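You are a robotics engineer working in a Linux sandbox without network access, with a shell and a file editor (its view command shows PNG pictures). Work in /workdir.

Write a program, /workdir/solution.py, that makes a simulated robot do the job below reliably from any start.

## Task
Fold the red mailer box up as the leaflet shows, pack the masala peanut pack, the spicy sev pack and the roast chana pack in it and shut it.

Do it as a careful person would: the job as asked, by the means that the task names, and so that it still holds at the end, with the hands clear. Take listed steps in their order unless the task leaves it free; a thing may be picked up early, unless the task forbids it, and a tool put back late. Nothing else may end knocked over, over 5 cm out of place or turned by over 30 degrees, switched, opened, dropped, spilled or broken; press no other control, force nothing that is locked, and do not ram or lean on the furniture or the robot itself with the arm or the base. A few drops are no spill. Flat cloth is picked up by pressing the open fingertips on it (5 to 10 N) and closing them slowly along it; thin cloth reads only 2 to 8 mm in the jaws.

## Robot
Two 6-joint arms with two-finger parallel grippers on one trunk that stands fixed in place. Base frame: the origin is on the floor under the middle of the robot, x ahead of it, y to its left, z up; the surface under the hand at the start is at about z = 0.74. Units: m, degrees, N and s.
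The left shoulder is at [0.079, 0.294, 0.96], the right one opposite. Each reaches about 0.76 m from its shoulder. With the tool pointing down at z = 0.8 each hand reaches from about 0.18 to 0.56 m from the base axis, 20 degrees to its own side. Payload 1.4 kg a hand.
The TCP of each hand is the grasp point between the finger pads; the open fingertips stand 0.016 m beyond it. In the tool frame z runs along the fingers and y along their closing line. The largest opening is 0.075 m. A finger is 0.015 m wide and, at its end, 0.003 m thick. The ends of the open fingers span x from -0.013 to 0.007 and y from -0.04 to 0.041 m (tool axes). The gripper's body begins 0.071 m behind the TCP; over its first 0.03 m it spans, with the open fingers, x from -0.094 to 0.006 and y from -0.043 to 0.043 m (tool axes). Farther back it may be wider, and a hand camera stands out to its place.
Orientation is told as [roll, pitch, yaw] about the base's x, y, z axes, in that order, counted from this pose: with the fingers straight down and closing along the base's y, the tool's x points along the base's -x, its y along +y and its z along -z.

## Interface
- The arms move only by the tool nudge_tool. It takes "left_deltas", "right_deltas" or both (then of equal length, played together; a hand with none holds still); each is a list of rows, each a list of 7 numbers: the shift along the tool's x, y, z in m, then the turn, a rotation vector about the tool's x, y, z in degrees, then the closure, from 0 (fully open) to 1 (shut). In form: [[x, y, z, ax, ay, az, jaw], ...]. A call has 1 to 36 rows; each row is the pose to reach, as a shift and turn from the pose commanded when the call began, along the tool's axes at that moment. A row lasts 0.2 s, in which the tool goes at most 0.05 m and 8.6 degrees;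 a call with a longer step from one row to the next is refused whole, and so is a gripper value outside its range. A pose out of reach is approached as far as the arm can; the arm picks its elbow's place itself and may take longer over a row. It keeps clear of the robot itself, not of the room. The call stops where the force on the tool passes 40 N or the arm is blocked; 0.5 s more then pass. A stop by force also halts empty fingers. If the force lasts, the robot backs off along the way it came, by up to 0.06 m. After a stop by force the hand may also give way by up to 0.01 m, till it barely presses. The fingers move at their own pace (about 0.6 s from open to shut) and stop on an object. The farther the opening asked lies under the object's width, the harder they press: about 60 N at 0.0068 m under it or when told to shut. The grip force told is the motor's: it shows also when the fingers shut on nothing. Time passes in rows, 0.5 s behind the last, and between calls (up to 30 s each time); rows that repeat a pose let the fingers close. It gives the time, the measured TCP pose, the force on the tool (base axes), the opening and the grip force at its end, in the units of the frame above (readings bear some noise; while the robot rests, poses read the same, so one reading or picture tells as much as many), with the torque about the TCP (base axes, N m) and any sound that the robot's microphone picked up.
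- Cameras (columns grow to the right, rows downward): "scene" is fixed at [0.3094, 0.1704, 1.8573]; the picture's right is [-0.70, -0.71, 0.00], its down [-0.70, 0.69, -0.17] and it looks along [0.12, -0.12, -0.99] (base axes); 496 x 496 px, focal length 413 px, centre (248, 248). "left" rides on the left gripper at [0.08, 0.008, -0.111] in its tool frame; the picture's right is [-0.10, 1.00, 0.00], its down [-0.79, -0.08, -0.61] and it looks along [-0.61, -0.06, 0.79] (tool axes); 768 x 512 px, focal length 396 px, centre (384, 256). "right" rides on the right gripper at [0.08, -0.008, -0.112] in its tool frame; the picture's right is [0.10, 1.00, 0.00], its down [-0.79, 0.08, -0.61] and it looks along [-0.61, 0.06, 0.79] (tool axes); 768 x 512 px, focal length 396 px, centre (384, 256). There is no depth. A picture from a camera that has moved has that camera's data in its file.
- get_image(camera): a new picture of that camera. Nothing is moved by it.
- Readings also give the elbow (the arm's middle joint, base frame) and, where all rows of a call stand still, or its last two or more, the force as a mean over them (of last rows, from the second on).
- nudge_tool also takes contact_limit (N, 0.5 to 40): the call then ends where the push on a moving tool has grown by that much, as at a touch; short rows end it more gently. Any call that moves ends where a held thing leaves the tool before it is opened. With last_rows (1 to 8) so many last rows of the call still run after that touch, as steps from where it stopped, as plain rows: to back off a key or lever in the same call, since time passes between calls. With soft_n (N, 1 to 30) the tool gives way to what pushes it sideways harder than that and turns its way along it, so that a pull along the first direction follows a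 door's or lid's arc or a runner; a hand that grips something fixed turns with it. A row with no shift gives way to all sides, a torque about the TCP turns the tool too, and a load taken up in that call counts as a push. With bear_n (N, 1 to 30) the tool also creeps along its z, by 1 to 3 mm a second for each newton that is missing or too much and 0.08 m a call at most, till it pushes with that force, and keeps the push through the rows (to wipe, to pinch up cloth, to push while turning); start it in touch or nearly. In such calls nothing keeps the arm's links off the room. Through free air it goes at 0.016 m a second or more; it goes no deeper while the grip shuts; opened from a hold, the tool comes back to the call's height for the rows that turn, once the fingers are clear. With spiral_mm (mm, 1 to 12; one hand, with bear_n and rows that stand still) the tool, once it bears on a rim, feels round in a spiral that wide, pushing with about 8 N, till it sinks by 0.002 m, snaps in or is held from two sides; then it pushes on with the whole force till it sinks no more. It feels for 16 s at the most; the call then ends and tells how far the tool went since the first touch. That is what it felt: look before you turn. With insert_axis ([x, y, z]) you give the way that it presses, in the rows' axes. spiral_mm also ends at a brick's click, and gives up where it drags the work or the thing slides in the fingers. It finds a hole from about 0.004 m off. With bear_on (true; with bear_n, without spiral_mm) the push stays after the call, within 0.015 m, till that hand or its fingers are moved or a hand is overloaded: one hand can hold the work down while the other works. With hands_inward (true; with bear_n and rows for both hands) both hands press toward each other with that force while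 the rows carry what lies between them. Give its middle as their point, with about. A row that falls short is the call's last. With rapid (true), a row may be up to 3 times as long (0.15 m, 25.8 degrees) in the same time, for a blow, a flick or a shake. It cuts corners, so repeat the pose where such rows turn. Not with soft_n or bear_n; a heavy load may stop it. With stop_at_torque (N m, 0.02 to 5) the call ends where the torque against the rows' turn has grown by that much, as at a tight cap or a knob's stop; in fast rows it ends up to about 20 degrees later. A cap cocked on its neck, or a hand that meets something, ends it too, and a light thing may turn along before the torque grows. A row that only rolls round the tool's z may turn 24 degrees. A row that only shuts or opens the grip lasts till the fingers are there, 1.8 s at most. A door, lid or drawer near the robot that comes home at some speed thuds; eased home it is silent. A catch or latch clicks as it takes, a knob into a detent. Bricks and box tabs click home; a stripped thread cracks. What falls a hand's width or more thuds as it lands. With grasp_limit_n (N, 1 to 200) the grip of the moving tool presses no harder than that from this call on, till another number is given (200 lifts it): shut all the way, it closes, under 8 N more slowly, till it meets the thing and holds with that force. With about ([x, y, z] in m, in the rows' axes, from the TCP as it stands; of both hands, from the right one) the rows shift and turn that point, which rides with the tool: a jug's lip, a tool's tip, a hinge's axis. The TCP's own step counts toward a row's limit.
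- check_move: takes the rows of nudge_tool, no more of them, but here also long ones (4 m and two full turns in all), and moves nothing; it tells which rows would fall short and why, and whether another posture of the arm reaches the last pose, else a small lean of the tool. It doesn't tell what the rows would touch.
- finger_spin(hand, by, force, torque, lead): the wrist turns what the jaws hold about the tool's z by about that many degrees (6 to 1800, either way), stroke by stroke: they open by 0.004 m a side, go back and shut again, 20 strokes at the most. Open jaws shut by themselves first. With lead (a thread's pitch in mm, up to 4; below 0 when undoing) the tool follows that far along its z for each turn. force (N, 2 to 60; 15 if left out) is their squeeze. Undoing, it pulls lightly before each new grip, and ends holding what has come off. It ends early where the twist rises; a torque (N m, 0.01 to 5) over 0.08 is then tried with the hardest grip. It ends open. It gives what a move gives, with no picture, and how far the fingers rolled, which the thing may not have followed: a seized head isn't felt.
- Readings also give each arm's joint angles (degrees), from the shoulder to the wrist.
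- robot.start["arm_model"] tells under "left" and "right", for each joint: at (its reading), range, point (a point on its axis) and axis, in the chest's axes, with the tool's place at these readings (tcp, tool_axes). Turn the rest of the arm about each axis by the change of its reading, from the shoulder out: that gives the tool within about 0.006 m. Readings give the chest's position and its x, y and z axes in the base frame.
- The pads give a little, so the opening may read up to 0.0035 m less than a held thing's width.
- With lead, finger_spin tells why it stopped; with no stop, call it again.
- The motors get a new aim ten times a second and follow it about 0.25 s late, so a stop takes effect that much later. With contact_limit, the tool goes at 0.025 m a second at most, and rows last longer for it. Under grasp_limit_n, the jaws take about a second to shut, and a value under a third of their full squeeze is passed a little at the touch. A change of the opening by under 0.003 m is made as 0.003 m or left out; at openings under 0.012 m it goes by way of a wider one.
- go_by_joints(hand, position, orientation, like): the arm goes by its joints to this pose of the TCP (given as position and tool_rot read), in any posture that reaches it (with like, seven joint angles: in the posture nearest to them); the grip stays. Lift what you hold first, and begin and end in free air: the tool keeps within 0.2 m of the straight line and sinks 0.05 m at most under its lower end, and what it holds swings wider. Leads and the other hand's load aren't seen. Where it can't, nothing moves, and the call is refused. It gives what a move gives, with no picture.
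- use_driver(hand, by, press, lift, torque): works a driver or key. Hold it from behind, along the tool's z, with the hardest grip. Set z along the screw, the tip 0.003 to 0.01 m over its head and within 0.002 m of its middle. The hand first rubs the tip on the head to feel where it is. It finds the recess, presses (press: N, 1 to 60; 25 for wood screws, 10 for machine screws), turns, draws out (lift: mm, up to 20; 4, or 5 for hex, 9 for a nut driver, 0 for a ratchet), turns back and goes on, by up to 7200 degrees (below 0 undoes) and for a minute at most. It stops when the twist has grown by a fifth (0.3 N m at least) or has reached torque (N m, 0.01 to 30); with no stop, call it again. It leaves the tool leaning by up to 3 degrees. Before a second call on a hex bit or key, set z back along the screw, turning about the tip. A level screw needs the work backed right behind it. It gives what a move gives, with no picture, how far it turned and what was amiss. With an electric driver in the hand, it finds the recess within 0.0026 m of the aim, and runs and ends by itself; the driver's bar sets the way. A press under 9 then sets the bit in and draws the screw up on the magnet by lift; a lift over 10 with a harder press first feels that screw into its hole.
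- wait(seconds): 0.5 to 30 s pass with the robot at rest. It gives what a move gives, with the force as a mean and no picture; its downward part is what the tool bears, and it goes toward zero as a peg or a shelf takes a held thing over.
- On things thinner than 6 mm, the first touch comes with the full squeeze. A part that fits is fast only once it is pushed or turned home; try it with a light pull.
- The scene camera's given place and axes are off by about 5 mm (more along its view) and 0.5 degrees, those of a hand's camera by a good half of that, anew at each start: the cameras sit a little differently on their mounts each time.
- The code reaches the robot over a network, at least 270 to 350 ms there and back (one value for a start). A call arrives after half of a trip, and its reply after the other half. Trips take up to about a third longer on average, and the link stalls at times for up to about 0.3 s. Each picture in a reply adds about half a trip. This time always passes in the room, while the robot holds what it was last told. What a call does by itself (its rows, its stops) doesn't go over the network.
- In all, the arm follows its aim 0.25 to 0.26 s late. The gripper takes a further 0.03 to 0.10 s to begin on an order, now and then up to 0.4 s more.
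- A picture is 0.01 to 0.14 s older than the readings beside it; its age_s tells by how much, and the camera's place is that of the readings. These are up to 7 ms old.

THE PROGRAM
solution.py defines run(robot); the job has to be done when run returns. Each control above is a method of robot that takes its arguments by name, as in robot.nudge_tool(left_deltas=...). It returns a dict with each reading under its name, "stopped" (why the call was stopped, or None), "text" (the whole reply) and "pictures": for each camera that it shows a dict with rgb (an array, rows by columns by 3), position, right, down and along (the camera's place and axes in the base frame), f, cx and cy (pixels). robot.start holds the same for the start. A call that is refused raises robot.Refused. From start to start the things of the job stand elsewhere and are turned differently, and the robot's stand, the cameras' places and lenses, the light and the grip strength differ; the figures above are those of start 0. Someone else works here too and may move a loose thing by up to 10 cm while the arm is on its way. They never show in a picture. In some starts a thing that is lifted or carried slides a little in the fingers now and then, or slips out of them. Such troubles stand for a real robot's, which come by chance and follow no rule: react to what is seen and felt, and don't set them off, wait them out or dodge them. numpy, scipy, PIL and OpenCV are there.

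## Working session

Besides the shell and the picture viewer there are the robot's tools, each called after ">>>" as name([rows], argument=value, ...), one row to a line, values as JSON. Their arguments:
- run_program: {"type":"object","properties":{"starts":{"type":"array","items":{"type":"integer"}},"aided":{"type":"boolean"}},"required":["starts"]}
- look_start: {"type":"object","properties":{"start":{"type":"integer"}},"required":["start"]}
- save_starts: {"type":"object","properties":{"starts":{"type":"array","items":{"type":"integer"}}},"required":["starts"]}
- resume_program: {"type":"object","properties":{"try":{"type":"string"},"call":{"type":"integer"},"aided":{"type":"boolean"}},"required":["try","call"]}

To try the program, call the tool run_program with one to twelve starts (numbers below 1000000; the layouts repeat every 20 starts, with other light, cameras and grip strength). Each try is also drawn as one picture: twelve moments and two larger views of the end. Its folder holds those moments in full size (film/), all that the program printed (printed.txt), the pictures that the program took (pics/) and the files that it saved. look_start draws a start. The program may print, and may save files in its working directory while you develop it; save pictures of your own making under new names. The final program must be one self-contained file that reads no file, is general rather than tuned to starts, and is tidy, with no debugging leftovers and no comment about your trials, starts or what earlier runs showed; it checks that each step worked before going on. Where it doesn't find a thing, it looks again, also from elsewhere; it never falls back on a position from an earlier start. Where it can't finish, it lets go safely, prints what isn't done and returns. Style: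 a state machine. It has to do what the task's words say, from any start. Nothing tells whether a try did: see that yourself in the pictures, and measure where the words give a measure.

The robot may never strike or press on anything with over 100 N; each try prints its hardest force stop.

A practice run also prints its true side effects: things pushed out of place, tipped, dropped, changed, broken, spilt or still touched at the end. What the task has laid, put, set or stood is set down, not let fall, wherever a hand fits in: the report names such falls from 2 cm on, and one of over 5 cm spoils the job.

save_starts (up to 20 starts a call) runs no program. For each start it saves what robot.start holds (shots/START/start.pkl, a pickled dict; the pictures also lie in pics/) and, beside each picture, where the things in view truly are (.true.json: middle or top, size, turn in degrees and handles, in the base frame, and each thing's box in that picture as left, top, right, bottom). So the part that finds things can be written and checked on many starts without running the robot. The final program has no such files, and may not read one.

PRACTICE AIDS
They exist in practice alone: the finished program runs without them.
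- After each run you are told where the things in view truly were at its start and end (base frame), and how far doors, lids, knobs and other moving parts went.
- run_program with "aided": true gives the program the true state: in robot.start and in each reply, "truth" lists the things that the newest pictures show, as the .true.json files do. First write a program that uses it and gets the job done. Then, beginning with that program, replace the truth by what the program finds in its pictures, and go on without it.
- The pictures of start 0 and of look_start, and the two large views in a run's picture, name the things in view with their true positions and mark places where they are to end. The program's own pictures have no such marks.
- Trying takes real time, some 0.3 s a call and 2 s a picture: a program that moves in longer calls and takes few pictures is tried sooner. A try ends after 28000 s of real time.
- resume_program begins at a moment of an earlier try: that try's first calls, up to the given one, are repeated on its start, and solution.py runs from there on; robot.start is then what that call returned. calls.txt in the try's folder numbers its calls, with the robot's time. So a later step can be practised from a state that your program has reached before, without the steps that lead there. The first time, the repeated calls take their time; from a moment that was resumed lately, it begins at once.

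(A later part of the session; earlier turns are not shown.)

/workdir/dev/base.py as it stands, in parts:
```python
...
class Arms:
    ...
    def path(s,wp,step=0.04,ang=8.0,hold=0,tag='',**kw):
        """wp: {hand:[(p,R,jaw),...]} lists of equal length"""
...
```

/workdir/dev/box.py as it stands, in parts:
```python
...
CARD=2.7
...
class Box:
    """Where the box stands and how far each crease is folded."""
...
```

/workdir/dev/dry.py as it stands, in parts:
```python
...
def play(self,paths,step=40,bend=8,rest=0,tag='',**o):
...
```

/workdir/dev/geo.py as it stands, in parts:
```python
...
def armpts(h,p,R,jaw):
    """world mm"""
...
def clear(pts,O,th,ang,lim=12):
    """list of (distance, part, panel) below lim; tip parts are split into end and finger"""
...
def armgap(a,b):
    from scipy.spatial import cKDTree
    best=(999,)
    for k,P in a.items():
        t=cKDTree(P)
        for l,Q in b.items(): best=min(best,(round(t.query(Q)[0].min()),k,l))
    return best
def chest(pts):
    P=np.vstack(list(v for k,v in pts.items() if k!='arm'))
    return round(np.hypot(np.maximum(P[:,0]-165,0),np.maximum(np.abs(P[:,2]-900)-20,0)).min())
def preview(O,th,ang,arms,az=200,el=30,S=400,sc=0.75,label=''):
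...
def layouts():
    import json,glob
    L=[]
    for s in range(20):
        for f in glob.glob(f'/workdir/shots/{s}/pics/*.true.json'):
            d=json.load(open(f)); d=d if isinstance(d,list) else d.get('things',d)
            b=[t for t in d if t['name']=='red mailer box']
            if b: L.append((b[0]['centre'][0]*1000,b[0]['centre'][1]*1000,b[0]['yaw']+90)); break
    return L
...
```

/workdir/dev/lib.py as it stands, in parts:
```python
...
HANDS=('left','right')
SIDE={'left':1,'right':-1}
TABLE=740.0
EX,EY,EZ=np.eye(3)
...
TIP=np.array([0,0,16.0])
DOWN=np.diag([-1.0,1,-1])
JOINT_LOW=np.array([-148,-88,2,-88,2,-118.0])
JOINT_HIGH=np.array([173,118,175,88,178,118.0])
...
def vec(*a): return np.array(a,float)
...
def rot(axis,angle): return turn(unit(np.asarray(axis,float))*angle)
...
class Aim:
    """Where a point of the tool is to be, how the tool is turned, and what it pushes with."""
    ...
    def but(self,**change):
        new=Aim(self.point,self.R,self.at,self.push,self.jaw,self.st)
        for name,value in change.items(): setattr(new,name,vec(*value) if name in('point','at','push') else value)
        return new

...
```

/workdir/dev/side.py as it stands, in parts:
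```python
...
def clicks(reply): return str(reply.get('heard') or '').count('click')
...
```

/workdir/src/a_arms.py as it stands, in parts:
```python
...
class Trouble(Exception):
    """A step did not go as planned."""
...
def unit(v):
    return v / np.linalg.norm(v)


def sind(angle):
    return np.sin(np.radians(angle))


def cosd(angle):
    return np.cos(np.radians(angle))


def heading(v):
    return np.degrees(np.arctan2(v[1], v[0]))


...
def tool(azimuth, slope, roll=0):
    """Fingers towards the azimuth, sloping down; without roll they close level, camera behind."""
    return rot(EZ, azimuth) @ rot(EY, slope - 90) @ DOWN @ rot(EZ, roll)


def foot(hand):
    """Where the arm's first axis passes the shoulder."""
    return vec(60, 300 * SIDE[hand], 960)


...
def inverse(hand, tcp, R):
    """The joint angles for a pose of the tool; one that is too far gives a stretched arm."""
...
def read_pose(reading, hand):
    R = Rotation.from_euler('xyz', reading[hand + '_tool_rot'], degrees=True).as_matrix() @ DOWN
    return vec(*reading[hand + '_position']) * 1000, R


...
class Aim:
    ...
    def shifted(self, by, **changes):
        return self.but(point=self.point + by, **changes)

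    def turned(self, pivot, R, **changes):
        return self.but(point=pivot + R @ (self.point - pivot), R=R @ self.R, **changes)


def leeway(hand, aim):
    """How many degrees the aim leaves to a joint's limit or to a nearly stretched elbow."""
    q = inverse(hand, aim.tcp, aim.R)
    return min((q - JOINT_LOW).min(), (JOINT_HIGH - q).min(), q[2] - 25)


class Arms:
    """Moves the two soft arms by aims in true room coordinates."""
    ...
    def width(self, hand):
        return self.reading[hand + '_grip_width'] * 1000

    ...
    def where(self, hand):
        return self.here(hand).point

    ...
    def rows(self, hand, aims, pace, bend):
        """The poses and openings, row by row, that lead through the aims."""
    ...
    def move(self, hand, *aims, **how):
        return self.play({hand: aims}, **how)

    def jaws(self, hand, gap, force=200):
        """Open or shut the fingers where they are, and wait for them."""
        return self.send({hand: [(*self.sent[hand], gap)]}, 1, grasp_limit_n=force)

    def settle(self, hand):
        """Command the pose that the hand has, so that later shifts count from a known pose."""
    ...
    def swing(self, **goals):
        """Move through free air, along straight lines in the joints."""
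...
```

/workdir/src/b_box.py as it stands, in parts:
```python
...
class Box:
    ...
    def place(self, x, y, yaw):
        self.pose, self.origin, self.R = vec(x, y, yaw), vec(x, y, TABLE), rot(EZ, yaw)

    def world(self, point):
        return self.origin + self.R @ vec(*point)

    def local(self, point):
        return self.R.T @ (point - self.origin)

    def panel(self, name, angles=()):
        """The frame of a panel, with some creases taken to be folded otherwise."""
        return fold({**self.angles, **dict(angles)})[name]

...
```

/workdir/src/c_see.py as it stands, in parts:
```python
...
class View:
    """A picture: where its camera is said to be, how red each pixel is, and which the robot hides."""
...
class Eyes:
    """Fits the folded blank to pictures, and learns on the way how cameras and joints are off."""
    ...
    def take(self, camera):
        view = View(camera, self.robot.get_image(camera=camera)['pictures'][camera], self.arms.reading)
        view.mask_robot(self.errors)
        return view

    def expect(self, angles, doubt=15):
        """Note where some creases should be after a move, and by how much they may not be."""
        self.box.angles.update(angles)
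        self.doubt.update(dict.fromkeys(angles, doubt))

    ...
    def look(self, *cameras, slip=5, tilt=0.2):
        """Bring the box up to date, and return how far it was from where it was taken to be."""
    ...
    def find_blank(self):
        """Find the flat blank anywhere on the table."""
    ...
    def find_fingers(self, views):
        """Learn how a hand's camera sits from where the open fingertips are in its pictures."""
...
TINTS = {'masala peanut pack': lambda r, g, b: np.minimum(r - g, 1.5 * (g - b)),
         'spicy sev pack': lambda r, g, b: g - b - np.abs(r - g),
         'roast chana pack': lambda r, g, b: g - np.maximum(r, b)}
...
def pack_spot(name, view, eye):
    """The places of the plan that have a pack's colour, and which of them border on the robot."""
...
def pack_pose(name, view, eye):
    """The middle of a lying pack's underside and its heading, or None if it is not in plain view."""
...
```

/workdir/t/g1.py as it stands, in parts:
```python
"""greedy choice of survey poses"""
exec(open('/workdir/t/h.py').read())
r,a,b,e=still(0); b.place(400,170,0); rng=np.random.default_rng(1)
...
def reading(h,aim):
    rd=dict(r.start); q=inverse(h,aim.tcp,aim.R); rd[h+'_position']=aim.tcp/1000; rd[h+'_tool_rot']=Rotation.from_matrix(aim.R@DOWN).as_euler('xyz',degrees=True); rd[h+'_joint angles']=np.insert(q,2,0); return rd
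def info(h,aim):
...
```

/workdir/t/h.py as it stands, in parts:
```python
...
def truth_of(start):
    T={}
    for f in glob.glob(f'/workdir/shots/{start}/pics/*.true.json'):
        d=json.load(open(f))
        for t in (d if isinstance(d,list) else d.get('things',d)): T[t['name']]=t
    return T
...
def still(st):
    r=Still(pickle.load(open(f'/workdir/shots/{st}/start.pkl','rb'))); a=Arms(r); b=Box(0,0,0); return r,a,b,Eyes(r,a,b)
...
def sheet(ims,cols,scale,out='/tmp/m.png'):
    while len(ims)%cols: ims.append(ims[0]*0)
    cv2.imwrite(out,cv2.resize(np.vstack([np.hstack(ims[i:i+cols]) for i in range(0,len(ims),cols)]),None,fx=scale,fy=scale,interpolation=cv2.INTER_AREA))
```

```bash
cd /workdir && cat > src/d_job.py <<'E'


# ------------------------------------------------------------------------------- ways to stand

OTHER = {'left': 'right', 'right': 'left'}
HOME = {'left': Aim((390, 440, 945), tool(-62, 62), gap=OPEN), 'right': Aim((330, -215, 945), tool(62, 60), gap=OPEN)}

# Where the box is put so that the arms reach what they fold: x, y and yaw.
TURNING_PLACE = vec(390, 190)
WALL_POSE = vec(412, 111, 93)
SIDE_POSE = {'left': vec(400, 190, 12), 'right': vec(375, 190, -3)}
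FLAP_POSE = {'left': vec(402, 70, 32), 'right': vec(415, 140, -20)}

# Views of the flat blank from which an arm's errors show best: azimuth, slope, roll and distance.
SURVEY = {'left': ((-80, 55, -20, 370), (-100, 95, 20, 310), (-10, 90, 0, 310), (100, 110, 10, 320)),
          'right': ((90, 55, 0, 390), (60, 50, -90, 340), (50, 70, -20, 320), (110, 35, 90, 370))}
WALL = {'left': 'back', 'right': 'front'}
PLACES_IN_BOX = dict(zip(TINTS, (33, -33, 0)))


def gaze(point, azimuth, slope, roll, distance):
    """The aim at which a hand's camera has the point in view, clear of the fingers."""
    return Aim(point, tool(azimuth, slope, roll), vec(80, 0, -111) + distance * vec(-sind(26), 0, cosd(26)), gap=OPEN)


def steep(hand, points):
    """The steepest way in which the hand easily points at all these places."""
    azimuth = heading(np.mean(points, 0) - foot(hand))
    for slope in range(85, 34, -5):
        if all(leeway(hand, Aim(p + z * EZ, tool(azimuth, slope))) > 14 for p in points for z in (0, 40)):
            return tool(azimuth, slope)
    raise Trouble(f'the box is beyond the reach of the {hand} hand')


def scoop(hand, lean, tilt=24, yaw=0):
    """The tool as it comes at the hand's wall from outside, leaning back to get under it."""
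    return rot(EZ, SIDE[hand] * yaw) @ rot(EY, SIDE[hand] * lean) @ tool(-90, 90 - tilt)


def lower_pad(hand):
    return vec(5, SIDE[hand] * OPEN / 2, 16)


def pack_grip(place, yaw):
    """The turn with the least sideways lean in which the right hand reaches a lying pack."""
    choices = []
    for azimuth, cost in ((yaw % 180, 0), (yaw % 180 - 180, 12)):
        along = vec(cosd(azimuth), sind(azimuth), 0)
        outward = np.sign(np.cross(along, EZ) @ (place - foot('right')))
        for lean in range(0, 50, 3):
            R = rot(along, -outward * lean) @ tool(azimuth, 65)
            if all(leeway('right', Aim(place + z * EZ, R)) > 8 for z in (0, 80)):
                choices.append((lean + cost, R))
    if not choices:
        raise Trouble('a pack lies out of reach')
    return min(choices, key=lambda choice: choice[0])[1]


def require(condition, complaint):
    if not condition:
        raise Trouble(complaint)


class Job:
    """The moves that fold and pack the box; each step begins and ends with both hands free."""

    def __init__(self, robot):
        self.arms, self.box = Arms(robot), Box(0, 0, 0)
        self.eyes = Eyes(robot, self.arms, self.box)
        self.clicks = dict.fromkeys(HANDS, 0)
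        self.packed = []

    # ---- small moves

    def park(self, *hands):
        self.arms.swing(**{hand: [HOME[hand]] for hand in hands or HANDS})

    def inspect(self, slip=5):
        self.park()
        self.eyes.look('scene', *HANDS, slip=slip)

    def is_at(self, pose, within=14):
        return np.linalg.norm((self.box.pose - pose) * (1, 1, 1.5)) < within

    def hover(self, hand, *aims):
        """Go to a place above the box and make sure that the box is still where it was."""
        self.arms.swing(**{hand: aims})
        require(self.eyes.look('scene') < 15, 'the box has been moved')

    def press(self, force, **spots):
        """Set the shut fingertips down and lean on them."""
        arms = self.arms
        arms.swing(**{hand: [aim.shifted(45 * EZ, gap=0)] for hand, aim in spots.items()})
        arms.play({hand: [aim.shifted(12 * EZ), aim.shifted(-4 * EZ, push=-EZ, pace=4)]
                   for hand, aim in spots.items()}, pace=15)
        arms.play({hand: [arms.here(hand, push=-force * EZ)] for hand in spots}, pace=12)

    def lift(self, *hands, by=45):
        """Take the weight off the fingertips and raise them."""
        self.arms.play({hand: [self.arms.here(hand).shifted(z * EZ) for z in (0, 12, by)] for hand in hands}, pace=20)

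    def lean(self, hand, force):
        self.arms.move(hand, self.arms.here(hand, push=-force * EZ), pace=12)

    def let_go(self, hand, by=90):
        self.arms.move(hand, self.arms.here(hand), pace=15)
        self.arms.jaws(hand, 30)
        self.arms.move(hand, self.arms.aim[hand].shifted(by * EZ))

    def carry(self, hand, goal):
        """Slide the box to a pose by the wall that the hand pinches."""
        box, held = self.box, self.arms.aim[hand]
        grip, R = box.local(held.point), box.R.T @ held.R
        self.arms.move(hand, *[Box(*pose).aim(grip, R) for pose in np.linspace(box.pose, goal, 7)[1:]], pace=25, bend=6)
        box.place(*goal)
        self.eyes.look('scene', OTHER[hand], slip=10, tilt=1)

    # ---- finding the blank and laying it ready

    def survey(self):
        self.park()
        self.eyes.find_blank()
        for hand in HANDS:
            views = []
            for view in SURVEY[hand]:
                aim = gaze(self.box.origin, *view)
                if leeway(hand, aim) > 2:
                    self.arms.swing(**{hand: [aim]})
                    self.eyes.look(hand, slip=8)
                    views += self.eyes.views[:1]
            require(views, f'the box is beyond the reach of the {hand} hand')
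            self.eyes.find_fingers(views)
            self.park(hand)
        self.eyes.look('scene', *HANDS)

    def shove(self, poses):
        """Slide and turn the flat blank through these poses under two pressing fingertips."""
        box = self.box
        poses = np.vstack([np.linspace(a, b, 2 + int(np.linalg.norm((b - a) * (1, 1, 2)) / 20))[1:]
                           for a, b in zip([box.pose] + poses, poses)])
        poses, grip = np.vstack([box.pose, poses]), rot(EZ, -(box.pose[2] + poses[-1, 2]) / 2) @ vec(0, 105, 0)
        tracks = {hand: np.array([Box(*pose).world(SIDE[hand] * grip + CARD * EZ) for pose in poses]) for hand in HANDS}
        self.press(12, **{hand: Aim(track[0], steep(hand, track)) for hand, track in tracks.items()})
        self.arms.play({hand: [self.arms.aim[hand].shifted((p - track[0]), push=12 * (0.5 * unit(way) - EZ))
                               for p, way in zip(track, np.gradient(track, axis=0))]
                        for hand, track in tracks.items()}, pace=60)
        self.lift(*HANDS)
        box.place(*poses[-1])
        self.eyes.look('scene', 'left', slip=20)

    def place_blank(self):
        """Turn the blank in strokes, clear of the tray, till its lid points to the left."""
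        for _ in range(6):
            if self.is_at(WALL_POSE):
                return
            now, left = self.box.pose[2], WALL_POSE[2] - self.box.pose[2]
            then = now + np.clip(left + np.clip(left, -5, 5), -55, 55)
            poses = [vec(*TURNING_PLACE, now + 1), vec(*TURNING_PLACE, min(then, 70))] if now < 60 else []
            self.shove(poses + [vec(*WALL_POSE[:2], then)] * int(then > 70))
        require(self.is_at(WALL_POSE, 25), 'the blank does not slide into place')

    # ---- front and back wall

    def round_wall(self, hand, angle, radius, push=0, lean=52, gap=0):
        """The aim that has the fingertip behind the hand's wall when that stands at an angle."""
        out = SIDE[hand] * EX
        along, normal = out * cosd(angle) + EZ * sind(angle), EZ * cosd(angle) - out * sind(angle)
        return self.box.aim(HALF_X * out + (0, 20, CARD / 2) + radius * along - 4 * normal, scoop(hand, lean),
                            push * normal, at=lower_pad(hand) if gap else TIP, gap=gap)

    def wall_angle(self, hand):
        """The angle of the hand's wall, from where the fingertip behind it is."""
        x, _, z = self.box.local(self.arms.where(hand)) * (SIDE[hand], 1, 1) - (HALF_X, 0, CARD / 2)
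        return (heading((x, z)) + np.degrees(4 / max(np.hypot(x, z), 10))) % 360

    def drive(self, hand, first, last, aim, push):
        """Sweep a wall up to an angle, pushing harder for as long as the finger lags; return the push."""
        for _ in range(4):
            angles = np.linspace(first, last, int(abs(last - first) / 12) + 2)[1:]
            self.arms.move(hand, *[aim(angle, push) for angle in angles], pace=18)
            first = self.wall_angle(hand)
            if last - first < 5 or push >= 12:
                break
            push = min(12, push + 0.16 * (last - first))
        return push

    def overfold(self, hand, first, push, more):
        """Fold a wall so far over the base that it springs back to upright."""
        def aim(angle, push):
            return self.round_wall(hand, angle, 52, push, np.interp(angle, (90, 150), (52, 30)))

        push = self.drive(hand, first, 130, aim, push)
        for angle, extra in zip((143, 150, 155, 158, 160), more):
            self.arms.move(hand, aim(angle, push + extra), pace=10)
            if self.wall_angle(hand) > 154:
                break
        self.arms.move(hand, aim(140, 0), aim(115, 0), self.round_wall(hand, 80, 60),
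                       self.round_wall(hand, 50, 110), pace=20)

    def feel_table(self, point, R):
        """Touch the table with the left hand's lower pad, and return the height that it reads there."""
        def aim(z, **more):
            return self.box.aim(point + z * EZ, R, at=lower_pad('left'), **more)

        self.arms.swing(left=[aim(45, gap=OPEN)])
        self.arms.move('left', aim(12), aim(-4, push=-EZ, pace=4), pace=15, rest=1)
        return self.box.local(self.arms.where('left'))[2] * EZ

    def tuck_edge(self, angles=()):
        R, t = self.box.panel('tuck', angles)
        return R @ vec(289, 20, 0) + t

    def flick(self):
        """Lift the tuck flap's edge by friction on one corner of a pad, so far that it stays up a little."""
        arms, box, pad, edge = self.arms, self.box, lower_pad('left'), self.tuck_edge()
        level = self.feel_table(edge * (1, 1, 0) + 14 * EX, scoop('left', 10, 24, 13))
        arms.move('left', box.aim(edge * (1, 1, 0) + level, scoop('left', 10, 24, 13), (-8, 0, -1.5), at=pad), pace=7)
        beside, aims = box.local(arms.where('left')) - edge, []
        for back, lid, tuck, lift in ((3, 5, 3, 1), (5, 11, 6, 1.6), (6, 19, 8, 2.2), (6, 27, 8, 2.5)):
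            angles = {'back': back, 'lid': lid, 'tuck': tuck}
            aims.append(box.aim(self.tuck_edge(angles) + beside, scoop('left', 10 + 0.3 * (back + lid + tuck), 24, 13),
                                box.panel('tuck', angles)[0] @ vec(-8, 0, lift), at=pad))
        if beside[0] > -14:
            arms.move('left', *aims)
        here = box.local(arms.where('left'))
        arms.move('left', box.aim(here, scoop('left', 25), at=pad),
                  box.aim((330, 20, max(0.7 * here[2], 30)), scoop('left', 35), at=pad))

    def raise_lid(self, first, last):
        """With the lower finger deep under the tuck flap, swing the lid and the back wall up."""
        self.arms.move('left', *[self.round_wall('left', angle, np.interp(angle, (15, 50), (172, 184)), 1.2, 55, OPEN)
                                 for angle in np.linspace(first, last, int((last - first) / 12) + 1)], pace=25)

    def prop_lid(self):
        """Bend the back crease so that the lid stands off the table."""
        arms, box = self.arms, self.box
        if not self.is_at(WALL_POSE, 30):
            self.place_blank()
        self.press(24, right=box.aim((-30, 20, CARD), scoop('right', 30, 15)))
        for _ in range(4):
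            if self.tuck_edge()[2] < 9:
                self.flick()
                self.eyes.expect({'back': 0}, 1)
                self.eyes.expect({'lid': 5, 'tuck': 0}, 5)
                self.eyes.look('left', 'scene')
        require(self.tuck_edge()[2] > 4, 'the tuck flap does not come off the table')
        level = self.feel_table(vec(309, 20, 0), scoop('left', 52))
        arms.move('left', box.aim(vec(231, 20, 0) + level, scoop('left', 52), (-1.5, 0, -0.5), at=lower_pad('left')), pace=10)
        self.raise_lid(14, 52)
        arms.move('left', *[self.round_wall('left', angle, radius, gap=OPEN)
                            for angle, radius in ((35, 195), (20, 215), (20, 255), (35, 275))])
        self.lift('right')
        self.eyes.expect({'back': 22, 'lid': 5}, 10)
        self.inspect()
        require(box.angles['back'] > 14, 'the lid does not stay off the table')

    def scoop_front(self):
        """Tip the blank over its propped back wall, get under the front wall and raise it."""
        arms, box = self.arms, self.box

        def aim(angle, radius, push=0):
            return self.round_wall('right', angle, radius, push, gap=OPEN)

        spot, R = box.panel('back')[0] @ vec(45, 20, 0) + HALF_X * EX, scoop('left', 5, 15)
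        self.hover('left', box.aim(spot + 90 * EZ, R, gap=0))
        arms.move('left', box.aim(spot + 12 * EZ, R), box.aim((*spot[:2], 4), R, -5 * EZ, pace=6))
        arms.swing(right=[aim(25, 130)])
        arms.move('right', aim(8, 95), aim(16, 45), pace=20)
        self.lift('left', by=60)
        self.press(24, left=box.aim((20, 10, CARD), scoop('left', 36, 15)))
        push = self.drive('right', 16, 72, lambda angle, push: aim(angle, 48, push * min(1, angle / 30)), 6)
        arms.move('right', aim(45, 50), aim(22, 70), aim(12, 110))
        return push

    def fold_front(self):
        arms, box = self.arms, self.box
        if box.angles['front'] < 25:
            push = self.scoop_front() - 1
        else:
            push = 5.5
            self.hover('left', box.aim((20, 10, 120), scoop('left', 36, 15), gap=0))
            self.press(24, left=box.aim((20, 10, CARD), scoop('left', 36, 15)))
            arms.swing(right=[self.round_wall('right', 25, 130)])
        arms.move('right', self.round_wall('right', 12, 115, lean=55), self.round_wall('right', 20, 58, lean=55))
        self.overfold('right', 25, push, (5, 9, 12, 15, 18))
        self.lift('left', by=90)
        self.eyes.expect({'front': 86, 'left front ear': -22, 'right front ear': -22})
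        self.eyes.expect({'back': 13, 'lid': 7}, 6)
        self.inspect()
        require(box.angles['front'] > 79, 'the front wall does not stay up')

    def fold_back(self):
        arms, box, angle = self.arms, self.box, self.box.angles['back']
        arms.swing(left=[self.round_wall('left', min(angle, 40), 275, gap=OPEN)])
        self.hover('right', box.aim((-100, 20, 150), scoop('right', 20, 15), gap=0), box.aim((-18, 0, 110), scoop('right', 0, 15)))
        self.press(24, right=box.aim((-18, 0, CARD), scoop('right', 0, 15)))
        upright = arms.aim['right']
        arms.move('right', upright.but(R=box.R @ scoop('right', 32, 15)))
        if angle < 50:
            arms.move('left', *[self.round_wall('left', angle - 8, radius, 0, 55, OPEN) for radius in (245, 172)])
            self.raise_lid(angle, 110)
            arms.move('left', *[self.round_wall('left', *place, gap=OPEN) for place in ((85, 190), (55, 200), (42, 245))])
        arms.move('left', *[self.round_wall('left', *place, lean=57) for place in ((38, 245), (30, 130), (42, 58))])
        self.overfold('left', 50, 5.5, (10, 16, 21, 25, 28))
        arms.move('right', upright)
        self.lift('right', by=100)
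        arms.swing(left=[box.aim((260, 20, 130), scoop('left', 45))])
        self.eyes.expect({'back': 85, 'lid': -29, 'left back ear': -32, 'right back ear': -32})
        self.eyes.expect({'front': 75}, 8)
        self.inspect()
        require(box.angles['back'] > 78, 'the back wall does not stay up')

    # ---- ears and side walls

    def turn_box(self):
        """Take the box by its front wall and turn it, lid away from the robot."""
        arms, box, R, grip = self.arms, self.box, rot(EY, -11) @ tool(-90, 84), vec(-64, 25, 38)
        over = [box.aim((130, 0, 270), tool(-90, 60))] * int(box.pose[2] > 45)
        self.hover('left', *over, box.aim(grip + (10, 0, 190), tool(-90, 70)), box.aim(grip + (-8, 0, 120), R, gap=60))
        arms.move('left', box.aim(grip + (-8, 0, 45), R), box.aim(grip, R), pace=20)
        arms.jaws('left', 0, 25)
        self.carry('left', SIDE_POSE['left'])
        arms.jaws('left', 38)
        arms.move('left', box.aim(grip + (-15, 0, 90), R), box.aim(grip + (-10, 60, 170), R))
        self.eyes.expect({'front': 78}, 6)
        self.inspect()
        require(self.is_at(SIDE_POSE['left'], 30), 'the box has not turned')

    def hold_front(self, angle=82):
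        """Pinch the front wall with the right hand, set it to an angle and lean on it."""
        def aim(height, **more):
            wall = rot(EY, angle - 90)
            return self.box.aim(vec(-HALF_X, -55, CARD / 2) + wall @ (height * EZ), wall @ tool(90, 56), **more)

        self.hover('right', aim(120, gap=52))
        self.arms.move('right', aim(80), aim(32), pace=20)
        self.arms.jaws('right', 0, 30)
        self.lean('right', 15)
        self.eyes.expect({'front': angle}, 4)

    def at_side(self, hand, z, push=0, **more):
        """The aim that has a finger on either side of the hand's side wall."""
        return self.box.aim((8, SIDE[hand] * 89.7, z), tool(0, 65), -push * EZ, **more)

    def hold_side(self, pose, force):
        """Pinch the finished left side, bring the box to a pose by it and lean on it."""
        self.hover('left', self.at_side('left', 170, gap=38).shifted(self.box.R @ vec(-30, 20, 0)), self.at_side('left', 95))
        self.arms.move('left', self.at_side('left', 60), self.at_side('left', 25), pace=20)
        self.arms.jaws('left', 0, 40)
        self.carry('left', pose)
        self.lean('left', force)

    def fold_ear(self, hand, wall):
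        """Fold an ear so far in that it springs back to lie along the side."""
        s, end, name = SIDE[hand], 1 if wall == 'back' else -1, f'{hand} {wall} ear'

        def aim(angle, push=0, radius=40, up=0):
            along, normal = vec(-end * sind(angle), s * cosd(angle), 0), vec(-end * cosd(angle), -s * sind(angle), 0)
            if wall == 'back':
                R = tool(-s * np.interp(angle, (-45, 20, 155), (82, 80, 72)), np.interp(angle, (20, 155), (34, 44)),
                         s * np.interp(angle, (10, 120), (-75, 0)))
            else:
                R = tool(-s * np.interp(angle, (-45, 60, 155), (74, 92, 105)), 42)
            return self.box.aim(vec(end * HALF_X, s * 89.8, 22 + up) + radius * along - 4 * normal, R, push * normal, gap=0)

        for _ in range(3):
            if self.box.angles[name] > 70:
                return
            first = min(self.box.angles[name], 0) - (40 if wall == 'back' else 28)
            start, outward = aim(first, 0, 50), self.box.R @ (s * EY)
            self.arms.swing(**{hand: [start.shifted(55 * outward + 40 * EZ, gap=0)]})
            self.arms.move(hand, start.shifted(40 * outward + 8 * EZ), start, pace=25)
            self.arms.move(hand, *[aim(angle, 2.2) for angle in np.linspace(first + 25, 156, 13)], pace=18)
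            self.arms.move(hand, aim(130), aim(100), aim(75, 0, 45), aim(60, 0, 95, 25), pace=22)
            self.arms.swing(**{hand: [self.box.aim((0, s * 210, 75), tool(-s * 85, 60), gap=OPEN)]})
            self.eyes.expect({name: 85}, 30)
            self.eyes.look(hand, 'scene')
        require(self.box.angles[name] > 70, f'the {name} does not stay in')

    def straighten_back(self):
        """Nudge the back wall forward, as the side only closes over upright walls."""
        def aim(x, y, z=36, push=0):
            return self.box.aim((x, y, z), tool(-82, 34, -75), -push * EX, gap=0)

        self.arms.swing(left=[aim(40, 190, 70), aim(90, 150, 45)])
        self.arms.move('left', aim(85, 76), aim(60, 76, push=3), pace=20, rest=1)
        self.arms.move('left', aim(80, 76), aim(85, 150, 45), aim(40, 190, 70), pace=20)
        self.eyes.expect({'back': 86}, 4)

    def roll_side(self, hand):
        """Raise the side, while the other hand holds the box, and roll it over the ears."""
        arms, box, s, holder = self.arms, self.box, SIDE[hand], OTHER[hand]

        def leaning(lean):
            return rot(EX, -s * lean) @ tool(0, 65)

        def under(outer, top, inner, push, lean, gap):
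            R, t = box.panel(f'{hand} inner', {f'{hand} outer': outer, f'{hand} top': top, f'{hand} inner': inner})
            return box.aim(R @ vec(0, s * 210, -5) + t, leaning(lean), push * R[:, 2], at=(0, -s * gap / 2, 16), gap=gap)

        def astride(y, z, gap, angle, push):
            return box.aim((8, s * y, z), leaning(0), push * vec(0, -s * cosd(angle), -sind(angle)),
                           at=(0, -s * gap / 2, 16), gap=gap)

        held = arms.aim[holder]
        level = held.but(push=(0, 0, 0))
        arms.swing(**{hand: [box.aim((20, s * 275, 70), leaning(52), gap=0)]})
        arms.move(holder, level, level.turned(box.world((0, -s * HALF_Y, 0)), rot(box.R @ EX, s * 13)), pace=15)
        arms.move(hand, box.aim((0, s * 255, 38), leaning(52)), box.aim((0, s * 205, 32), leaning(52)), pace=20)
        arms.move(holder, level, held, pace=15)
        arms.move(hand, *[under(angle, 8, 8, 1.6, np.interp(angle, (30, 90), (52, 15)), np.interp(angle, (55, 90), (0, OPEN)))
                          for angle in np.linspace(25, 90, 6)], pace=20)
        arms.move(hand, *[under(90, top, 13, 2.5, lean, OPEN) for top, lean in ((25, 8), (45, 3), (65, 0))], pace=15)
        arms.move(hand, astride(43, 68, 75, 90, 2.5), astride(44, 52, 72, 110, 2.5), pace=8)
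        arms.move(hand, *[astride(*row) for row in (
            (46, 46, 56, 117, 2.5), (51, 36, 47, 130, 2.5), (55, 28, 42, 141, 2.5), (60, 19, 37, 151, 2),
            (66, 12, 31, 159, 2))], pace=4, rest=1)
        arms.move(hand, astride(76, 12, 18, 170, 2), astride(85, 12, 9.6, 180, 0).but(gap=0), pace=4, rest=2)

    def seat_tabs(self, hand):
        """Squeeze the foot of the side again and again, till both tabs have clicked into their slots."""
        self.clicks[hand] += self.arms.move(hand, self.at_side(hand, 12, 2))
        for squeezes in range(6):
            self.clicks[hand] += self.arms.jaws(hand, 15)
            if self.clicks[hand] >= 2 and squeezes >= 2:
                break
            self.clicks[hand] += self.arms.jaws(hand, 0)
        self.arms.jaws(hand, 30)
        self.arms.move(hand, self.at_side(hand, 14), self.at_side(hand, 110))

    def close_side(self, hand):
        """Fold the ears in, roll the side over them and lock it."""
        arms, box = self.arms, self.box
        if hand == 'left':
            self.hold_front()
        else:
            self.hold_side(SIDE_POSE['right'], 15)
        self.fold_ear(hand, 'back')
        self.fold_ear(hand, 'front')
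        if hand == 'left':
            self.straighten_back()
            arms.move('right', arms.aim['right'].turned(box.world((-HALF_X, 0, CARD / 2)), rot(box.R @ EY, 10)))
            self.eyes.expect({'front': 88}, 4)
        self.roll_side(hand)
        self.seat_tabs(hand)
        self.let_go(OTHER[hand])
        self.eyes.expect({f'{hand} outer': 90, f'{hand} top': 82, f'{hand} inner': 98}, 25)
        self.inspect()
        require(self.clicks[hand] >= 2, f'the tabs of the {hand} side have not clicked')

    # ---- the flaps of the lid

    def on_lid(self, panel, angles, point, R, push=(0, 0, 0), **more):
        """An aim in a panel's flat coordinates, with the tool turned as if the panel stood upright."""
        frame, shift = self.box.panel(panel, angles)
        return self.box.aim(frame @ vec(*point) + shift, frame @ rot(EY, 90) @ R, frame @ vec(*push), **more)

    def wring(self, hand, aim, most, rest):
        """Pinch a flap, turn it over its crease and let it come back to where it rests."""
        arms = self.arms
        arms.swing(**{hand: [aim(0, 70).but(gap=52)]})
        arms.move(hand, aim(0), pace=30)
        arms.jaws(hand, 0, 30)
        arms.move(hand, *map(aim, np.r_[np.linspace(0, most, 15)[1:], np.linspace(most, rest, 7)[1:]]))
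        arms.jaws(hand, 22)
        arms.move(hand, aim(rest, 65), pace=30)

    def fold_wing(self, hand):
        """Fold a wing so far onto the lid that it springs back to square."""
        s, name, R = SIDE[hand], f'{hand} wing', tool(-SIDE[hand] * 88, 7)

        def held(angle, out=0):
            return self.on_lid(name, {name: angle}, (184, s * (110 + out), CARD / 2), tool(-s * 90, 12))

        def astride(angle, gap, push=0, radius=33):
            along, normal = vec(0, s * cosd(angle), sind(angle)), vec(0, -s * sind(angle), cosd(angle))
            return self.on_lid('lid', {}, vec(172, s * 81.6, CARD / 2) + radius * along - CARD / 2 * normal, R,
                               push * normal, at=(0, -np.sign(R[0, 1]) * gap / 2, 16), gap=gap)

        if self.box.angles[name] < 30:
            self.wring(hand, held, 95, 50)
            self.arms.move(hand, astride(22, 50, 0, 95), pace=25)
        else:
            self.arms.swing(**{hand: [astride(22, 50, 0, 95)]})
        self.arms.move(hand, astride(25, 50, 0, 55), pace=25)
        self.arms.move(hand, *[astride(*row) for row in (
            (45, 60, 0), (60, 62, 0.5), (75, 62, 1), (90, 58, 2), (105, 52, 2.5), (120, 44, 2), (135, 36, 1.5),
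            (150, 26, 1), (168, 12, 0))], pace=12, rest=2)
        self.arms.move(hand, astride(150, 35), astride(120, 60), astride(90, 70), astride(70, 70, 0, 50),
                       astride(35, 70, 0, 95), pace=22)
        self.eyes.expect({name: 88}, 20)

    def fold_tuck(self):
        """Fold the tuck flap only half, so that it will spring against the front wall and hold the lid."""
        lid = self.box.angles['lid']

        def held(angle, out=0):
            return self.on_lid('tuck', {'tuck': angle, 'lid': np.interp(angle, (0, 70), (lid, -28))},
                               (254 + out * sind(25), -54 - out * cosd(25), CARD / 2), tool(90, 25))

        self.wring('right', held, 105, 54)
        self.eyes.expect({'tuck': 52}, 20)

    def fold_right_flaps(self):
        angles = self.box.angles
        self.hold_side(FLAP_POSE['right'], 12)
        if angles['right wing'] < 80:
            self.fold_wing('right')
            self.eyes.expect({'lid': angles['lid']}, 8)
            self.eyes.look('right', 'scene')
        if angles['tuck'] < 30:
            self.fold_tuck()
        self.park('right')
        self.eyes.expect({'lid': angles['lid']}, 8)
        self.carry('left', FLAP_POSE['left'])
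        self.let_go('left')
        self.inspect()
        require(angles['right wing'] > 80 and angles['tuck'] > 30, 'the right wing or the tuck flap does not stay folded')

    def steady_box(self):
        """Hold the box down with the right hand on top of its right side."""
        def aim(x, y, z, **more):
            return self.box.aim((x, y, z), rot(EX, 35) @ tool(0, 75), **more)

        if not self.is_at(FLAP_POSE['left'], 30):
            self.hold_side(FLAP_POSE['left'], 0)
            self.let_go('left')
            self.inspect()
        self.hover('right', aim(-40, -130, 160, gap=0), aim(15, -125, 110))
        self.arms.move('right', aim(15, -90, 80), aim(15, -90, 64, push=-EZ, pace=4), pace=20)
        self.lean('right', 20)

    def fold_left_wing(self):
        self.steady_box()
        self.fold_wing('left')
        self.lift('right')
        self.eyes.expect({'lid': self.box.angles['lid']}, 8)
        self.inspect()
        require(self.box.angles['left wing'] > 80, 'the left wing does not stay folded')

    # ---- packing

    def find_pack(self, name):
        """Find a pack, and look at it closely from a side that shows all of it."""
        view = self.eyes.take('scene')
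        places = pack_spot(name, view, view.eye(self.eyes.errors))[0]
        if len(places) < 300:
            view = self.eyes.take('right')
            places = pack_spot(name, view, view.eye(self.eyes.errors))[0]
        require(len(places) >= 300, f'the {name} is not to be seen')
        for azimuth, slope in ((80, 80), (45, 85), (100, 60), (10, 85)):
            aim = gaze(places.mean(0), azimuth, slope, 0, 300)
            if leeway('right', aim) > 2:
                self.arms.swing(right=[aim])
                view = self.eyes.take('right')
                pose = pack_pose(name, view, view.eye(self.eyes.errors))
                if pose:
                    return pose
        raise Trouble(f'the {name} is not in plain view')

    def pick(self, name):
        arms, (place, yaw) = self.arms, self.find_pack(name)
        grip = Aim(place + 5 * EZ, pack_grip(place, yaw))
        arms.swing(right=[grip.shifted(85 * EZ, gap=64)])
        view = self.eyes.take('right')
        again = pack_pose(name, view, view.eye(self.eyes.errors))
        if again:
            require(np.linalg.norm(again[0] - place) < 15, f'the {name} has been moved')
            grip = grip.but(point=again[0] + 5 * EZ)
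        arms.move('right', grip.shifted(27 * EZ), grip.but(pace=7), pace=25, rest=1)
        arms.jaws('right', 0, 16)
        require(abs(arms.width('right') - 41) < 5, f'the {name} is not between the fingers')
        arms.move('right', grip.shifted(15 * EZ, pace=8), grip.shifted(110 * EZ), holding=True)

    def in_box(self, y, z, **more):
        """The aim that leads the right hand into the box, past its lid."""
        return self.box.aim((np.interp(z, (20, 80, 125), (3, -4, -30)), y, z), tool(0, 65), **more)

    def stow(self, name):
        arms, y = self.arms, PLACES_IN_BOX[name]
        self.hover('right', self.in_box(y, 125))
        require(arms.width('right') > 30, f'the {name} has slipped from the fingers')
        arms.move('right', self.in_box(y, 80), self.in_box(y, 30), self.in_box(y, CARD + 4, push=-1.5 * EZ, pace=7),
                  pace=25, rest=1, holding=True)
        arms.jaws('right', arms.width('right') + 7)
        arms.move('right', self.in_box(y, 35, pace=10), self.in_box(y, 80), self.in_box(y, 125))

    def make_room(self):
        """Spread the two packs in the box apart with the backs of the fingers."""
        arms = self.arms
        self.hover('right', self.in_box(0, 125, gap=0))
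        arms.move('right', self.in_box(0, 80), self.in_box(0, 30), self.in_box(0, CARD + 4, pace=7), pace=25, rest=1)
        arms.move('right', *[self.in_box(0, CARD + 4, gap=gap) for gap in (12, 20, 28, 36, 44, 52, 52, 44)])
        arms.move('right', self.in_box(0, 35, pace=10), self.in_box(0, 80), self.in_box(0, 125))

    def is_packed(self, name):
        self.arms.swing(right=[self.box.aim((-25, -30, 150), tool(50, 95), gap=OPEN)])
        view = self.eyes.take('right')
        places = pack_spot(name, view, view.eye(self.eyes.errors))[0]
        return len(places) > 300 and np.all(np.abs(self.box.local(places.mean(0))[:2]) < (45, 80))

    def pack(self, name):
        if not PLACES_IN_BOX[name]:
            self.make_room()
        self.park('right')
        self.pick(name)
        self.stow(name)
        require(self.is_packed(name), f'the {name} is not in the box')

    # ---- shutting

    def shut(self):
        """Bring the lid down in the fork of the open fingers, which bends the tuck flap in behind the front wall."""
        arms, box = self.arms, self.box

        def fork(lid):
            return rot(EY, np.interp(lid, (0, 45), (8, -10))) @ tool(-90, np.interp(lid, (0, 50), (45, 60)))

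        def on_tuck(lid, tuck, push=0, off=0):
            R, t = box.panel('tuck', {'lid': lid, 'tuck': tuck})
            return box.aim(R @ vec(270.7, 10, -1 - off) + t, fork(lid), push * R[:, 2], at=(0, -30, 16), gap=60)

        def on_top(lid, push, gap=OPEN):
            R, t = box.panel('lid', {'lid': lid})
            return box.aim(R @ vec(185.7, 10, -1) + t, fork(lid), push * R[:, 2], at=(0, gap / 2, 16), gap=gap)

        self.inspect()
        self.steady_box()
        lid, tuck = box.angles['lid'], box.angles['tuck']
        first = on_tuck(lid, tuck, off=22)
        arms.swing(left=[first.shifted(box.R @ vec(0, 110, 45), gap=60), first.shifted(35 * EZ)])
        arms.move('left', first, pace=20)
        arms.move('left', *[on_tuck(*row) for row in ((lid, tuck, 0.5), (0, tuck + 4, 1), (15, 60, 1.5), (28, 70, 2.2))], pace=12)
        arms.move('left', *[on_tuck(*row) for row in ((36, 82, 3), (42, 95, 3.6), (47, 106, 4), (52, 113, 4))], pace=10)
        arms.move('left', on_tuck(58, 113, 4), on_tuck(66, 108, 4), pace=8)
        arms.move('left', on_top(72, 3.5, 68), on_top(80, 4), on_top(88, 6), pace=8)
        arms.move('left', on_top(90, 12), pace=8, rest=2)
        arms.move('left', on_top(88, 0), on_top(70, 0), on_top(70, 0).shifted(60 * EZ, pace=30), pace=8)
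        self.lift('right')
        self.eyes.expect({'lid': 88, 'tuck': 88}, 30)
        self.inspect()
        require(box.angles['back'] + box.angles['lid'] > 175, 'the lid does not stay shut')

    def back_off(self):
        """After trouble: let go, draw the hands out and up, and look at the box afresh."""
        arms = self.arms
        for hand in HANDS:
            arms.settle(hand)
            arms.jaws(hand, min(OPEN, max(arms.width(hand) + 10, 15)))
            here = arms.here(hand)
            out = here.shifted(-50 * here.R[:, 2])
            arms.move(hand, out, out.shifted(max(0, TABLE + 200 - out.point[2]) * EZ), pace=20)
        self.inspect(slip=15)


# ------------------------------------------------------------------------------- state machine

STATES = {
    'find the blank': Job.survey,
    'lay the blank ready': Job.place_blank,
    'prop the lid up': Job.prop_lid,
    'fold the front wall': Job.fold_front,
    'fold the back wall': Job.fold_back,
    'turn the box': Job.turn_box,
    'close the left side': lambda job: job.close_side('left'),
    'close the right side': lambda job: job.close_side('right'),
    'fold the right wing and the tuck flap': Job.fold_right_flaps,
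    'fold the left wing': Job.fold_left_wing,
    **{f'pack the {name}': lambda job, name=name: job.pack(name) for name in TINTS},
    'shut the lid': Job.shut}
TRIES = 3


def run(robot):
    job, waiting, failures = Job(robot), list(STATES), 0
    while waiting and failures < TRIES:
        try:
            if failures:
                job.back_off()
            STATES[waiting[0]](job)
            waiting, failures = waiting[1:], 0
        except Trouble as trouble:
            print(f'Could not {waiting[0]}: {trouble}')
            failures += 1
    print('Not done: ' + ', '.join(waiting) if waiting else 'The box is folded, packed and shut.')
E
cat dev/dry.py | head -70
```

```text
"""mock run: joint margins and clearances of the aims. usage: dry.py [start] [tags to draw]"""
import pickle,sys,os,json,glob,numpy as np,cv2
os.makedirs('/tmp/dry',exist_ok=True); os.chdir('/tmp/dry'); sys.path[:0]=['/workdir','/workdir/dev']; sys.dont_write_bytecode=True
import solution as S, geo as G
from scipy.spatial.transform import Rotation as Rot
start=int(sys.argv[1]) if len(sys.argv)>1 else 0; draw=sys.argv[2].split(',') if len(sys.argv)>2 else []
LIM=float(os.environ.get('LIM',8)); ims=[]
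T={}
for f in glob.glob(f'/workdir/shots/{start}/pics/*.true.json'):
    d=json.load(open(f)); d=d if isinstance(d,list) else d.get('things',d)
    for t in d: T[t['name']]=t
class R:
    def __init__(s):
        s.start=pickle.load(open(f'/workdir/shots/{start}/start.pkl','rb')); s.start['truth']=list(T.values()); s.start['mock']=1
        if os.environ.get('FROM'): s.start.update({k:v for k,v in pickle.load(open('/workdir/runs/'+os.environ['FROM'],'rb'))['read'].items() if k!='truth'})
        s.st={'left_grip_force':0,'right_grip_force':0,**{k:v for k,v in s.start.items() if k not in('arm_model','pictures')}}
    def go_by_joints(s,**k): return dict(s.st)
    def wait(s,**k): return dict(s.st)
    def get_image(s,camera): return {'pictures':s.start['pictures'],'truth':[]}
def play(self,paths,step=40,bend=8,rest=0,tag='',**o):
    box=S.CTX['box']; self.reading=dict(self.reading); worst={}; mm=(99,); gap=(999,); ch=999
    seq={}
    for h,aims in paths.items():
        seq[h]=[]; a0=self.aim[h]; j0=self.jaw[h]
        for a in aims:
            j=j0 if a.jaw is None else a.jaw; v=S.turn_of(a0.R.T@a.R); n=1 if a.st or tag=='swing' else int(max(1,np.linalg.norm(a.tcp-a0.tcp)/15,np.linalg.norm(v)/10))
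            seq[h]+=[(a0.tcp+(a.tcp-a0.tcp)*k/n,a0.R@S.turn(v*k/n),j0+(j-j0)*k/n,a) for k in range(1,n+1)]; a0,j0=a,j
    for i in range(max(map(len,seq.values()))):
        for h in paths:
            p,Rr,j,a=seq[h][min(i,len(seq[h])-1)]; self.jaw[h]=j; self.aim[h]=a; self.sent[h]=(p,Rr)
            self.reading[h+'_position']=list(p/1000); self.reading[h+'_tool_rot']=list(Rot.from_matrix(Rr@S.DOWN).as_euler('xyz',degrees=True)); self.reading[h+'_grip_width']=max(0.075*(1-j),0.002)
            m=min(S.margin(h,p,Rr),S.margin(h,*self.command(h,a)) if np.allclose(p,a.tcp) else 99)
            if m<mm[0]: mm=(round(m),h[0],S.inverse(h,p,Rr))
            if a.st:
                st=dict(a.st)
                if 'pose' in st: box.place(*st.pop('pose'))
                box.angles.update(st)
        pts={h:G.armpts(h,*self.sent[h],self.jaw[h]) for h in S.HANDS}
        gap=min(gap,G.armgap(pts['left'],pts['right']))
        if any(self.aim[h].push.any() for h in S.HANDS):
            cmd={h:G.armpts(h,*self.command(h,self.aim[h]),self.jaw[h]) if np.allclose(self.sent[h][0],self.aim[h].tcp) else pts[h] for h in S.HANDS}
            gap=min(gap,G.armgap(cmd['left'],cmd['right'])+('cc',))
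        for h in S.HANDS:
            if h in paths and not os.environ.get('NOTRAY'):
                for part,P in pts[h].items():
                    d=min(np.hypot(np.maximum(P[:,1]-y,0),np.maximum(P[:,2]-z,0))[P[:,0]>270].min(initial=99) for y,z in((-54,754),(-87,766)))
                    if d<15 and d<worst.get((h[0],part,'TRAY'),(99,))[0]: worst[(h[0],part,'TRAY')]=(d,part)
            if h in paths: ch=min(ch,G.chest(pts[h]))
            for d,part,panel in G.clear(pts[h],box.origin,box.yaw,box.angles,LIM):
                if part[0]=='f' and int(part[1:])<=16 or (part=='tip' and panel=='table'): continue
                k=(h[0],'f' if part[0]=='f' else part,panel)
                if d<worst.get(k,(99,))[0]: worst[k]=(d,part)
    out=' '.join(f'{k[0]}.{v[1]}-{k[2]}:{v[0]:.0f}' for k,v in sorted(worst.items(),key=lambda x:x[1][0])[:6])
    if mm[0]<6: out+=f' MARGIN{mm}'
    if gap[0]<30: out+=f' GAP{gap}'
    if ch<15: out+=f' CHEST{ch}'
    if out: print(start,tag,out)
    if tag in draw:
        for az,el in ((box.yaw+270,15),(box.yaw+180,15),(180,89)): ims.append(G.preview(box.origin,box.yaw,box.angles,[pts['left'],pts['right']],az,el,label=tag))
    return self.reading
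S.Arms.play=play
S.run(R())
if ims:
    while len(ims)%3: ims.append(ims[0]*0)
    cv2.imwrite('/tmp/m.png',np.vstack([np.hstack(ims[i:i+3]) for i in range(0,len(ims),3)]))
```

```bash
cd /workdir && cat > t/dry.py <<'E'
"""mock run of the final-form source: joint margins and clearances. usage: dry.py starts [first state] [last state]"""
exec(open('/workdir/t/h.py').read()); sys.path.insert(0,'/workdir/dev'); sys.dont_write_bytecode=True
import geo as G, inspect
OLD={n:n for n in('front','back','lid','tuck')}
for s in HANDS:
    for a,b in(('front ear','fear'),('back ear','bear'),('outer','outer'),('top','top'),('inner','inner'),('wing','wing')): OLD[f'{s} {a}']=b+s[0].upper()
ALL=os.environ.get('ALL'); DRAW=os.environ.get('DRAW','').split(','); ims=[]
def caller():
    return '/'.join(f'{f.function}:{f.lineno}' for f in inspect.stack(0)[2:] if f.filename.endswith('d_job.py') and f.function not in('run','<lambda>'))
def put(self,h,p,R):
    self.reading[h+'_position']=p/1000; self.reading[h+'_tool_rot']=Rotation.from_matrix(R@DOWN).as_euler('xyz',degrees=True); self.reading[h+'_joint angles']=np.insert(inverse(h,p,R),2,0)
def play(self,paths,pace=40,bend=8,rest=0,**o):
    box=JOB.box; tag=caller(); free=inspect.stack(0)[1].function=='swing'; worst={}; mm=(99,); gap=(999,); ch=999; lean=0
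    cmd={h:self.rows(h,a,pace,bend) for h,a in paths.items()}; sent=dict(self.sent); self.sent={h:read_pose(self.reading,h) for h in HANDS}
    real={h:self.rows(h,[a.but(push=(0,0,0),gap=a.gap) for a in aims],20,10) for h,aims in paths.items()}; self.sent=sent
    for h,aims in paths.items():
        self.aim[h]=aims[-1]
        for a in aims:
            q=inverse(h,a.tcp,a.R); m=min((q-JOINT_LOW).min(),(JOINT_HIGH-q).min(),q[2]-20)
            if m<mm[0]: mm=(round(m),h[0],q.round())
    CALLS[0]+=1; CALLS[1]+=max(map(len,cmd.values()))
    for i in range(max(map(len,cmd.values()))):
        for h in cmd: *self.sent[h],self.gap[h]=cmd[h][min(i,len(cmd[h])-1)]
        gap=min(gap,G.armgap(*[G.armpts(h,*self.sent[h],1-self.gap[h]/75) for h in HANDS]))
    for i in range(max(map(len,real.values()))):
        for h in real:
            p,R,g=real[h][min(i,len(real[h])-1)]; put(self,h,p,R); pts=G.armpts(h,p,R,1-g/75); ch=min(ch,G.chest(pts))
            for part,P in pts.items():
                for n,c,Q,half in THINGS:
                    d=np.linalg.norm(np.maximum(np.abs((P-c)@Q)-half,0),axis=1).min()
                    if d<15 and 'pick' not in tag and d<worst.get((h[0],part,n),(99,))[0]: worst[(h[0],part,n)]=(d,part)
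            for d,part,panel in G.clear(pts,box.origin,box.pose[2],{OLD[k]:v for k,v in box.angles.items()},15 if free else 6):
                if not(free or ALL or panel=='table') or not free and (part[0]=='f' and int(part[1:])<=16 or part=='tip'): continue
                k=(h[0],'f' if part[0]=='f' else part,panel)
                if d<worst.get(k,(99,))[0]: worst[k]=(d,part)
    for h in HANDS: self.reading[h+'_grip_width']=max(self.gap[h],HOLD[h])/1000
    out=' '.join(f'{k[0]}.{v[1]}-{k[2]}:{v[0]:.0f}' for k,v in sorted(worst.items(),key=lambda x:x[1][0])[:4])
    if mm[0]<5: out+=f' MARGIN{mm}'
    if gap[0]<28: out+=f' GAP{gap}'
    if ch<15: out+=f' CHEST{ch}'
    if out and (tag,out) not in SEEN: print(ST,tag,out); SEEN.add((tag,out))
    if any(d and tag.startswith(d) for d in DRAW):
        for az,el in ((box.pose[2]+270,15),(box.pose[2]+180,15),(180,89)): ims.append(G.preview(box.origin,box.pose[2],{OLD[k]:v for k,v in box.angles.items()},[G.armpts(h,*read_pose(self.reading,h),1-self.gap[h]/75) for h in HANDS],az,el,label=tag))
    return 0
def jaws(self,h,gap,force=200):
    self.gap[h]=gap; HOLD[h]=41 if force==16 else 0; self.reading[h+'_grip_width']=max(gap,HOLD[h])/1000; CALLS[0]+=1; return 1
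def look(self,*c,**k): self.views=[0]; CALLS[2]+=len(c); return 0
def find_blank(self): t=T['red mailer box']; self.box.place(t['centre'][0]*1000,t['centre'][1]*1000,(t['yaw']+180)%180-90)
def take(self,cam):
    v=View(cam,self.robot.start['pictures'][cam],self.arms.reading); return v
def pack_pose(n,v,e): t=T[n]; return vec(*t['centre'])*1000-(0,0,9),t['yaw']
def pack_spot(n,v,e): return np.tile(JOB.box.origin if 'is_packed' in caller() else vec(*T[n]['centre'])*1000,(400,1)),0
_shove=Job.shove
def shove(self,poses):
    P=np.vstack([np.linspace(a,b,12) for a,b in zip([self.box.pose]+poses,poses)]); w={}
    for p in P:
        W=Box(*p).origin+RIM@rot(EZ,p[2]).T; w['x']=max(w.get('x',0),W[:,0].max())
        for n,c,Q,half in THINGS[:1]: w[n]=min(w.get(n,99),np.linalg.norm(np.maximum(np.abs((W-c)@Q)-half,0)[:,:2],axis=1).min())
    if w['x']>700 or w['tray']<15: print(ST,'shove',P[0],P[-1],w)
    _shove(self,poses)
Arms.play,Arms.jaws,Arms.settle,Eyes.look,Eyes.find_blank,Eyes.find_fingers,Eyes.take,Job.shove=play,jaws,lambda s,h:0,look,find_blank,lambda s,v:0,take,shove
SEEN=set(); first,last=(int(a) for a in (sys.argv[2:]+['0','99'][len(sys.argv)-2:]))
for ST in eval('['+sys.argv[1]+']'):
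    T=truth_of(ST); r=still(ST)[0]; JOB=Job(r); HOLD=dict.fromkeys(HANDS,0); CALLS=[0,0,0]; s=T['spicy sev pack']; ps=[vec(*T[n]['centre'])*1000 for n in TINTS]
    THINGS=[('tray',vec(*ps[1][:2],747),rot(EZ,heading(ps[2]-ps[0])+90),vec(68,128,7))]+[('pack',vec(*T[n]['centre'])*1000,rot(EZ,T[n]['yaw']),vec(39,21,9)) for n in TINTS]
    for k,(name,step) in enumerate(STATES.items()):
        if k>last: break
        if k<first:
            if k==first-1: exec(os.environ.get('SET',''))
            continue
        try: step(JOB)
        except Trouble as t: print(ST,name,'TROUBLE',t)
print('calls, rows, pictures',CALLS)
if ims: sheet(ims,3,1)
E
time python t/dry.py 0
```

```text
0 shove [424. 196. -12.] [390. 190.  43.] {'x': np.float64(717.5793164380734), 'tray': np.float64(88.40471322654955)}
0 fold_front:284 r.body-tray:10 r.body-pack:13
0 hover:87/turn_box:319  MARGIN(1, 'l', array([ 39.,  51.,  46.,  87., 102.,  47.]))
0 fold_wing:482/fold_right_flaps:508 r.cam-pack:10
0 fold_wing:485/fold_right_flaps:508 r.cam-pack:11 r.cam-tray:15
0 fold_wing:486/fold_right_flaps:508 r.cam-tray:15
0 park:76/inspect:79/fold_right_flaps:517 l.f70-tuck:6 l.body-tuck:9
0 wring:466/fold_wing:481/fold_left_wing:535  CHEST14
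0 is_packed:597/pack:608  MARGIN(-12, 'r', array([ 49.,  70.,  14., 100.,  93., -33.]))
0 park:76/pack:605  MARGIN(4, 'r', array([ 45.,  55.,  37.,  84.,  90., -36.]))
0 park:76/inspect:79/shut:627  MARGIN(4, 'r', array([ 45.,  55.,  37.,  84.,  90., -36.]))
0 shut the lid TROUBLE the lid does not stay shut
calls, rows, pictures [248, 1736, 77]
real	0m48.252s
user	0m48.210s
sys	0m0.113s
```

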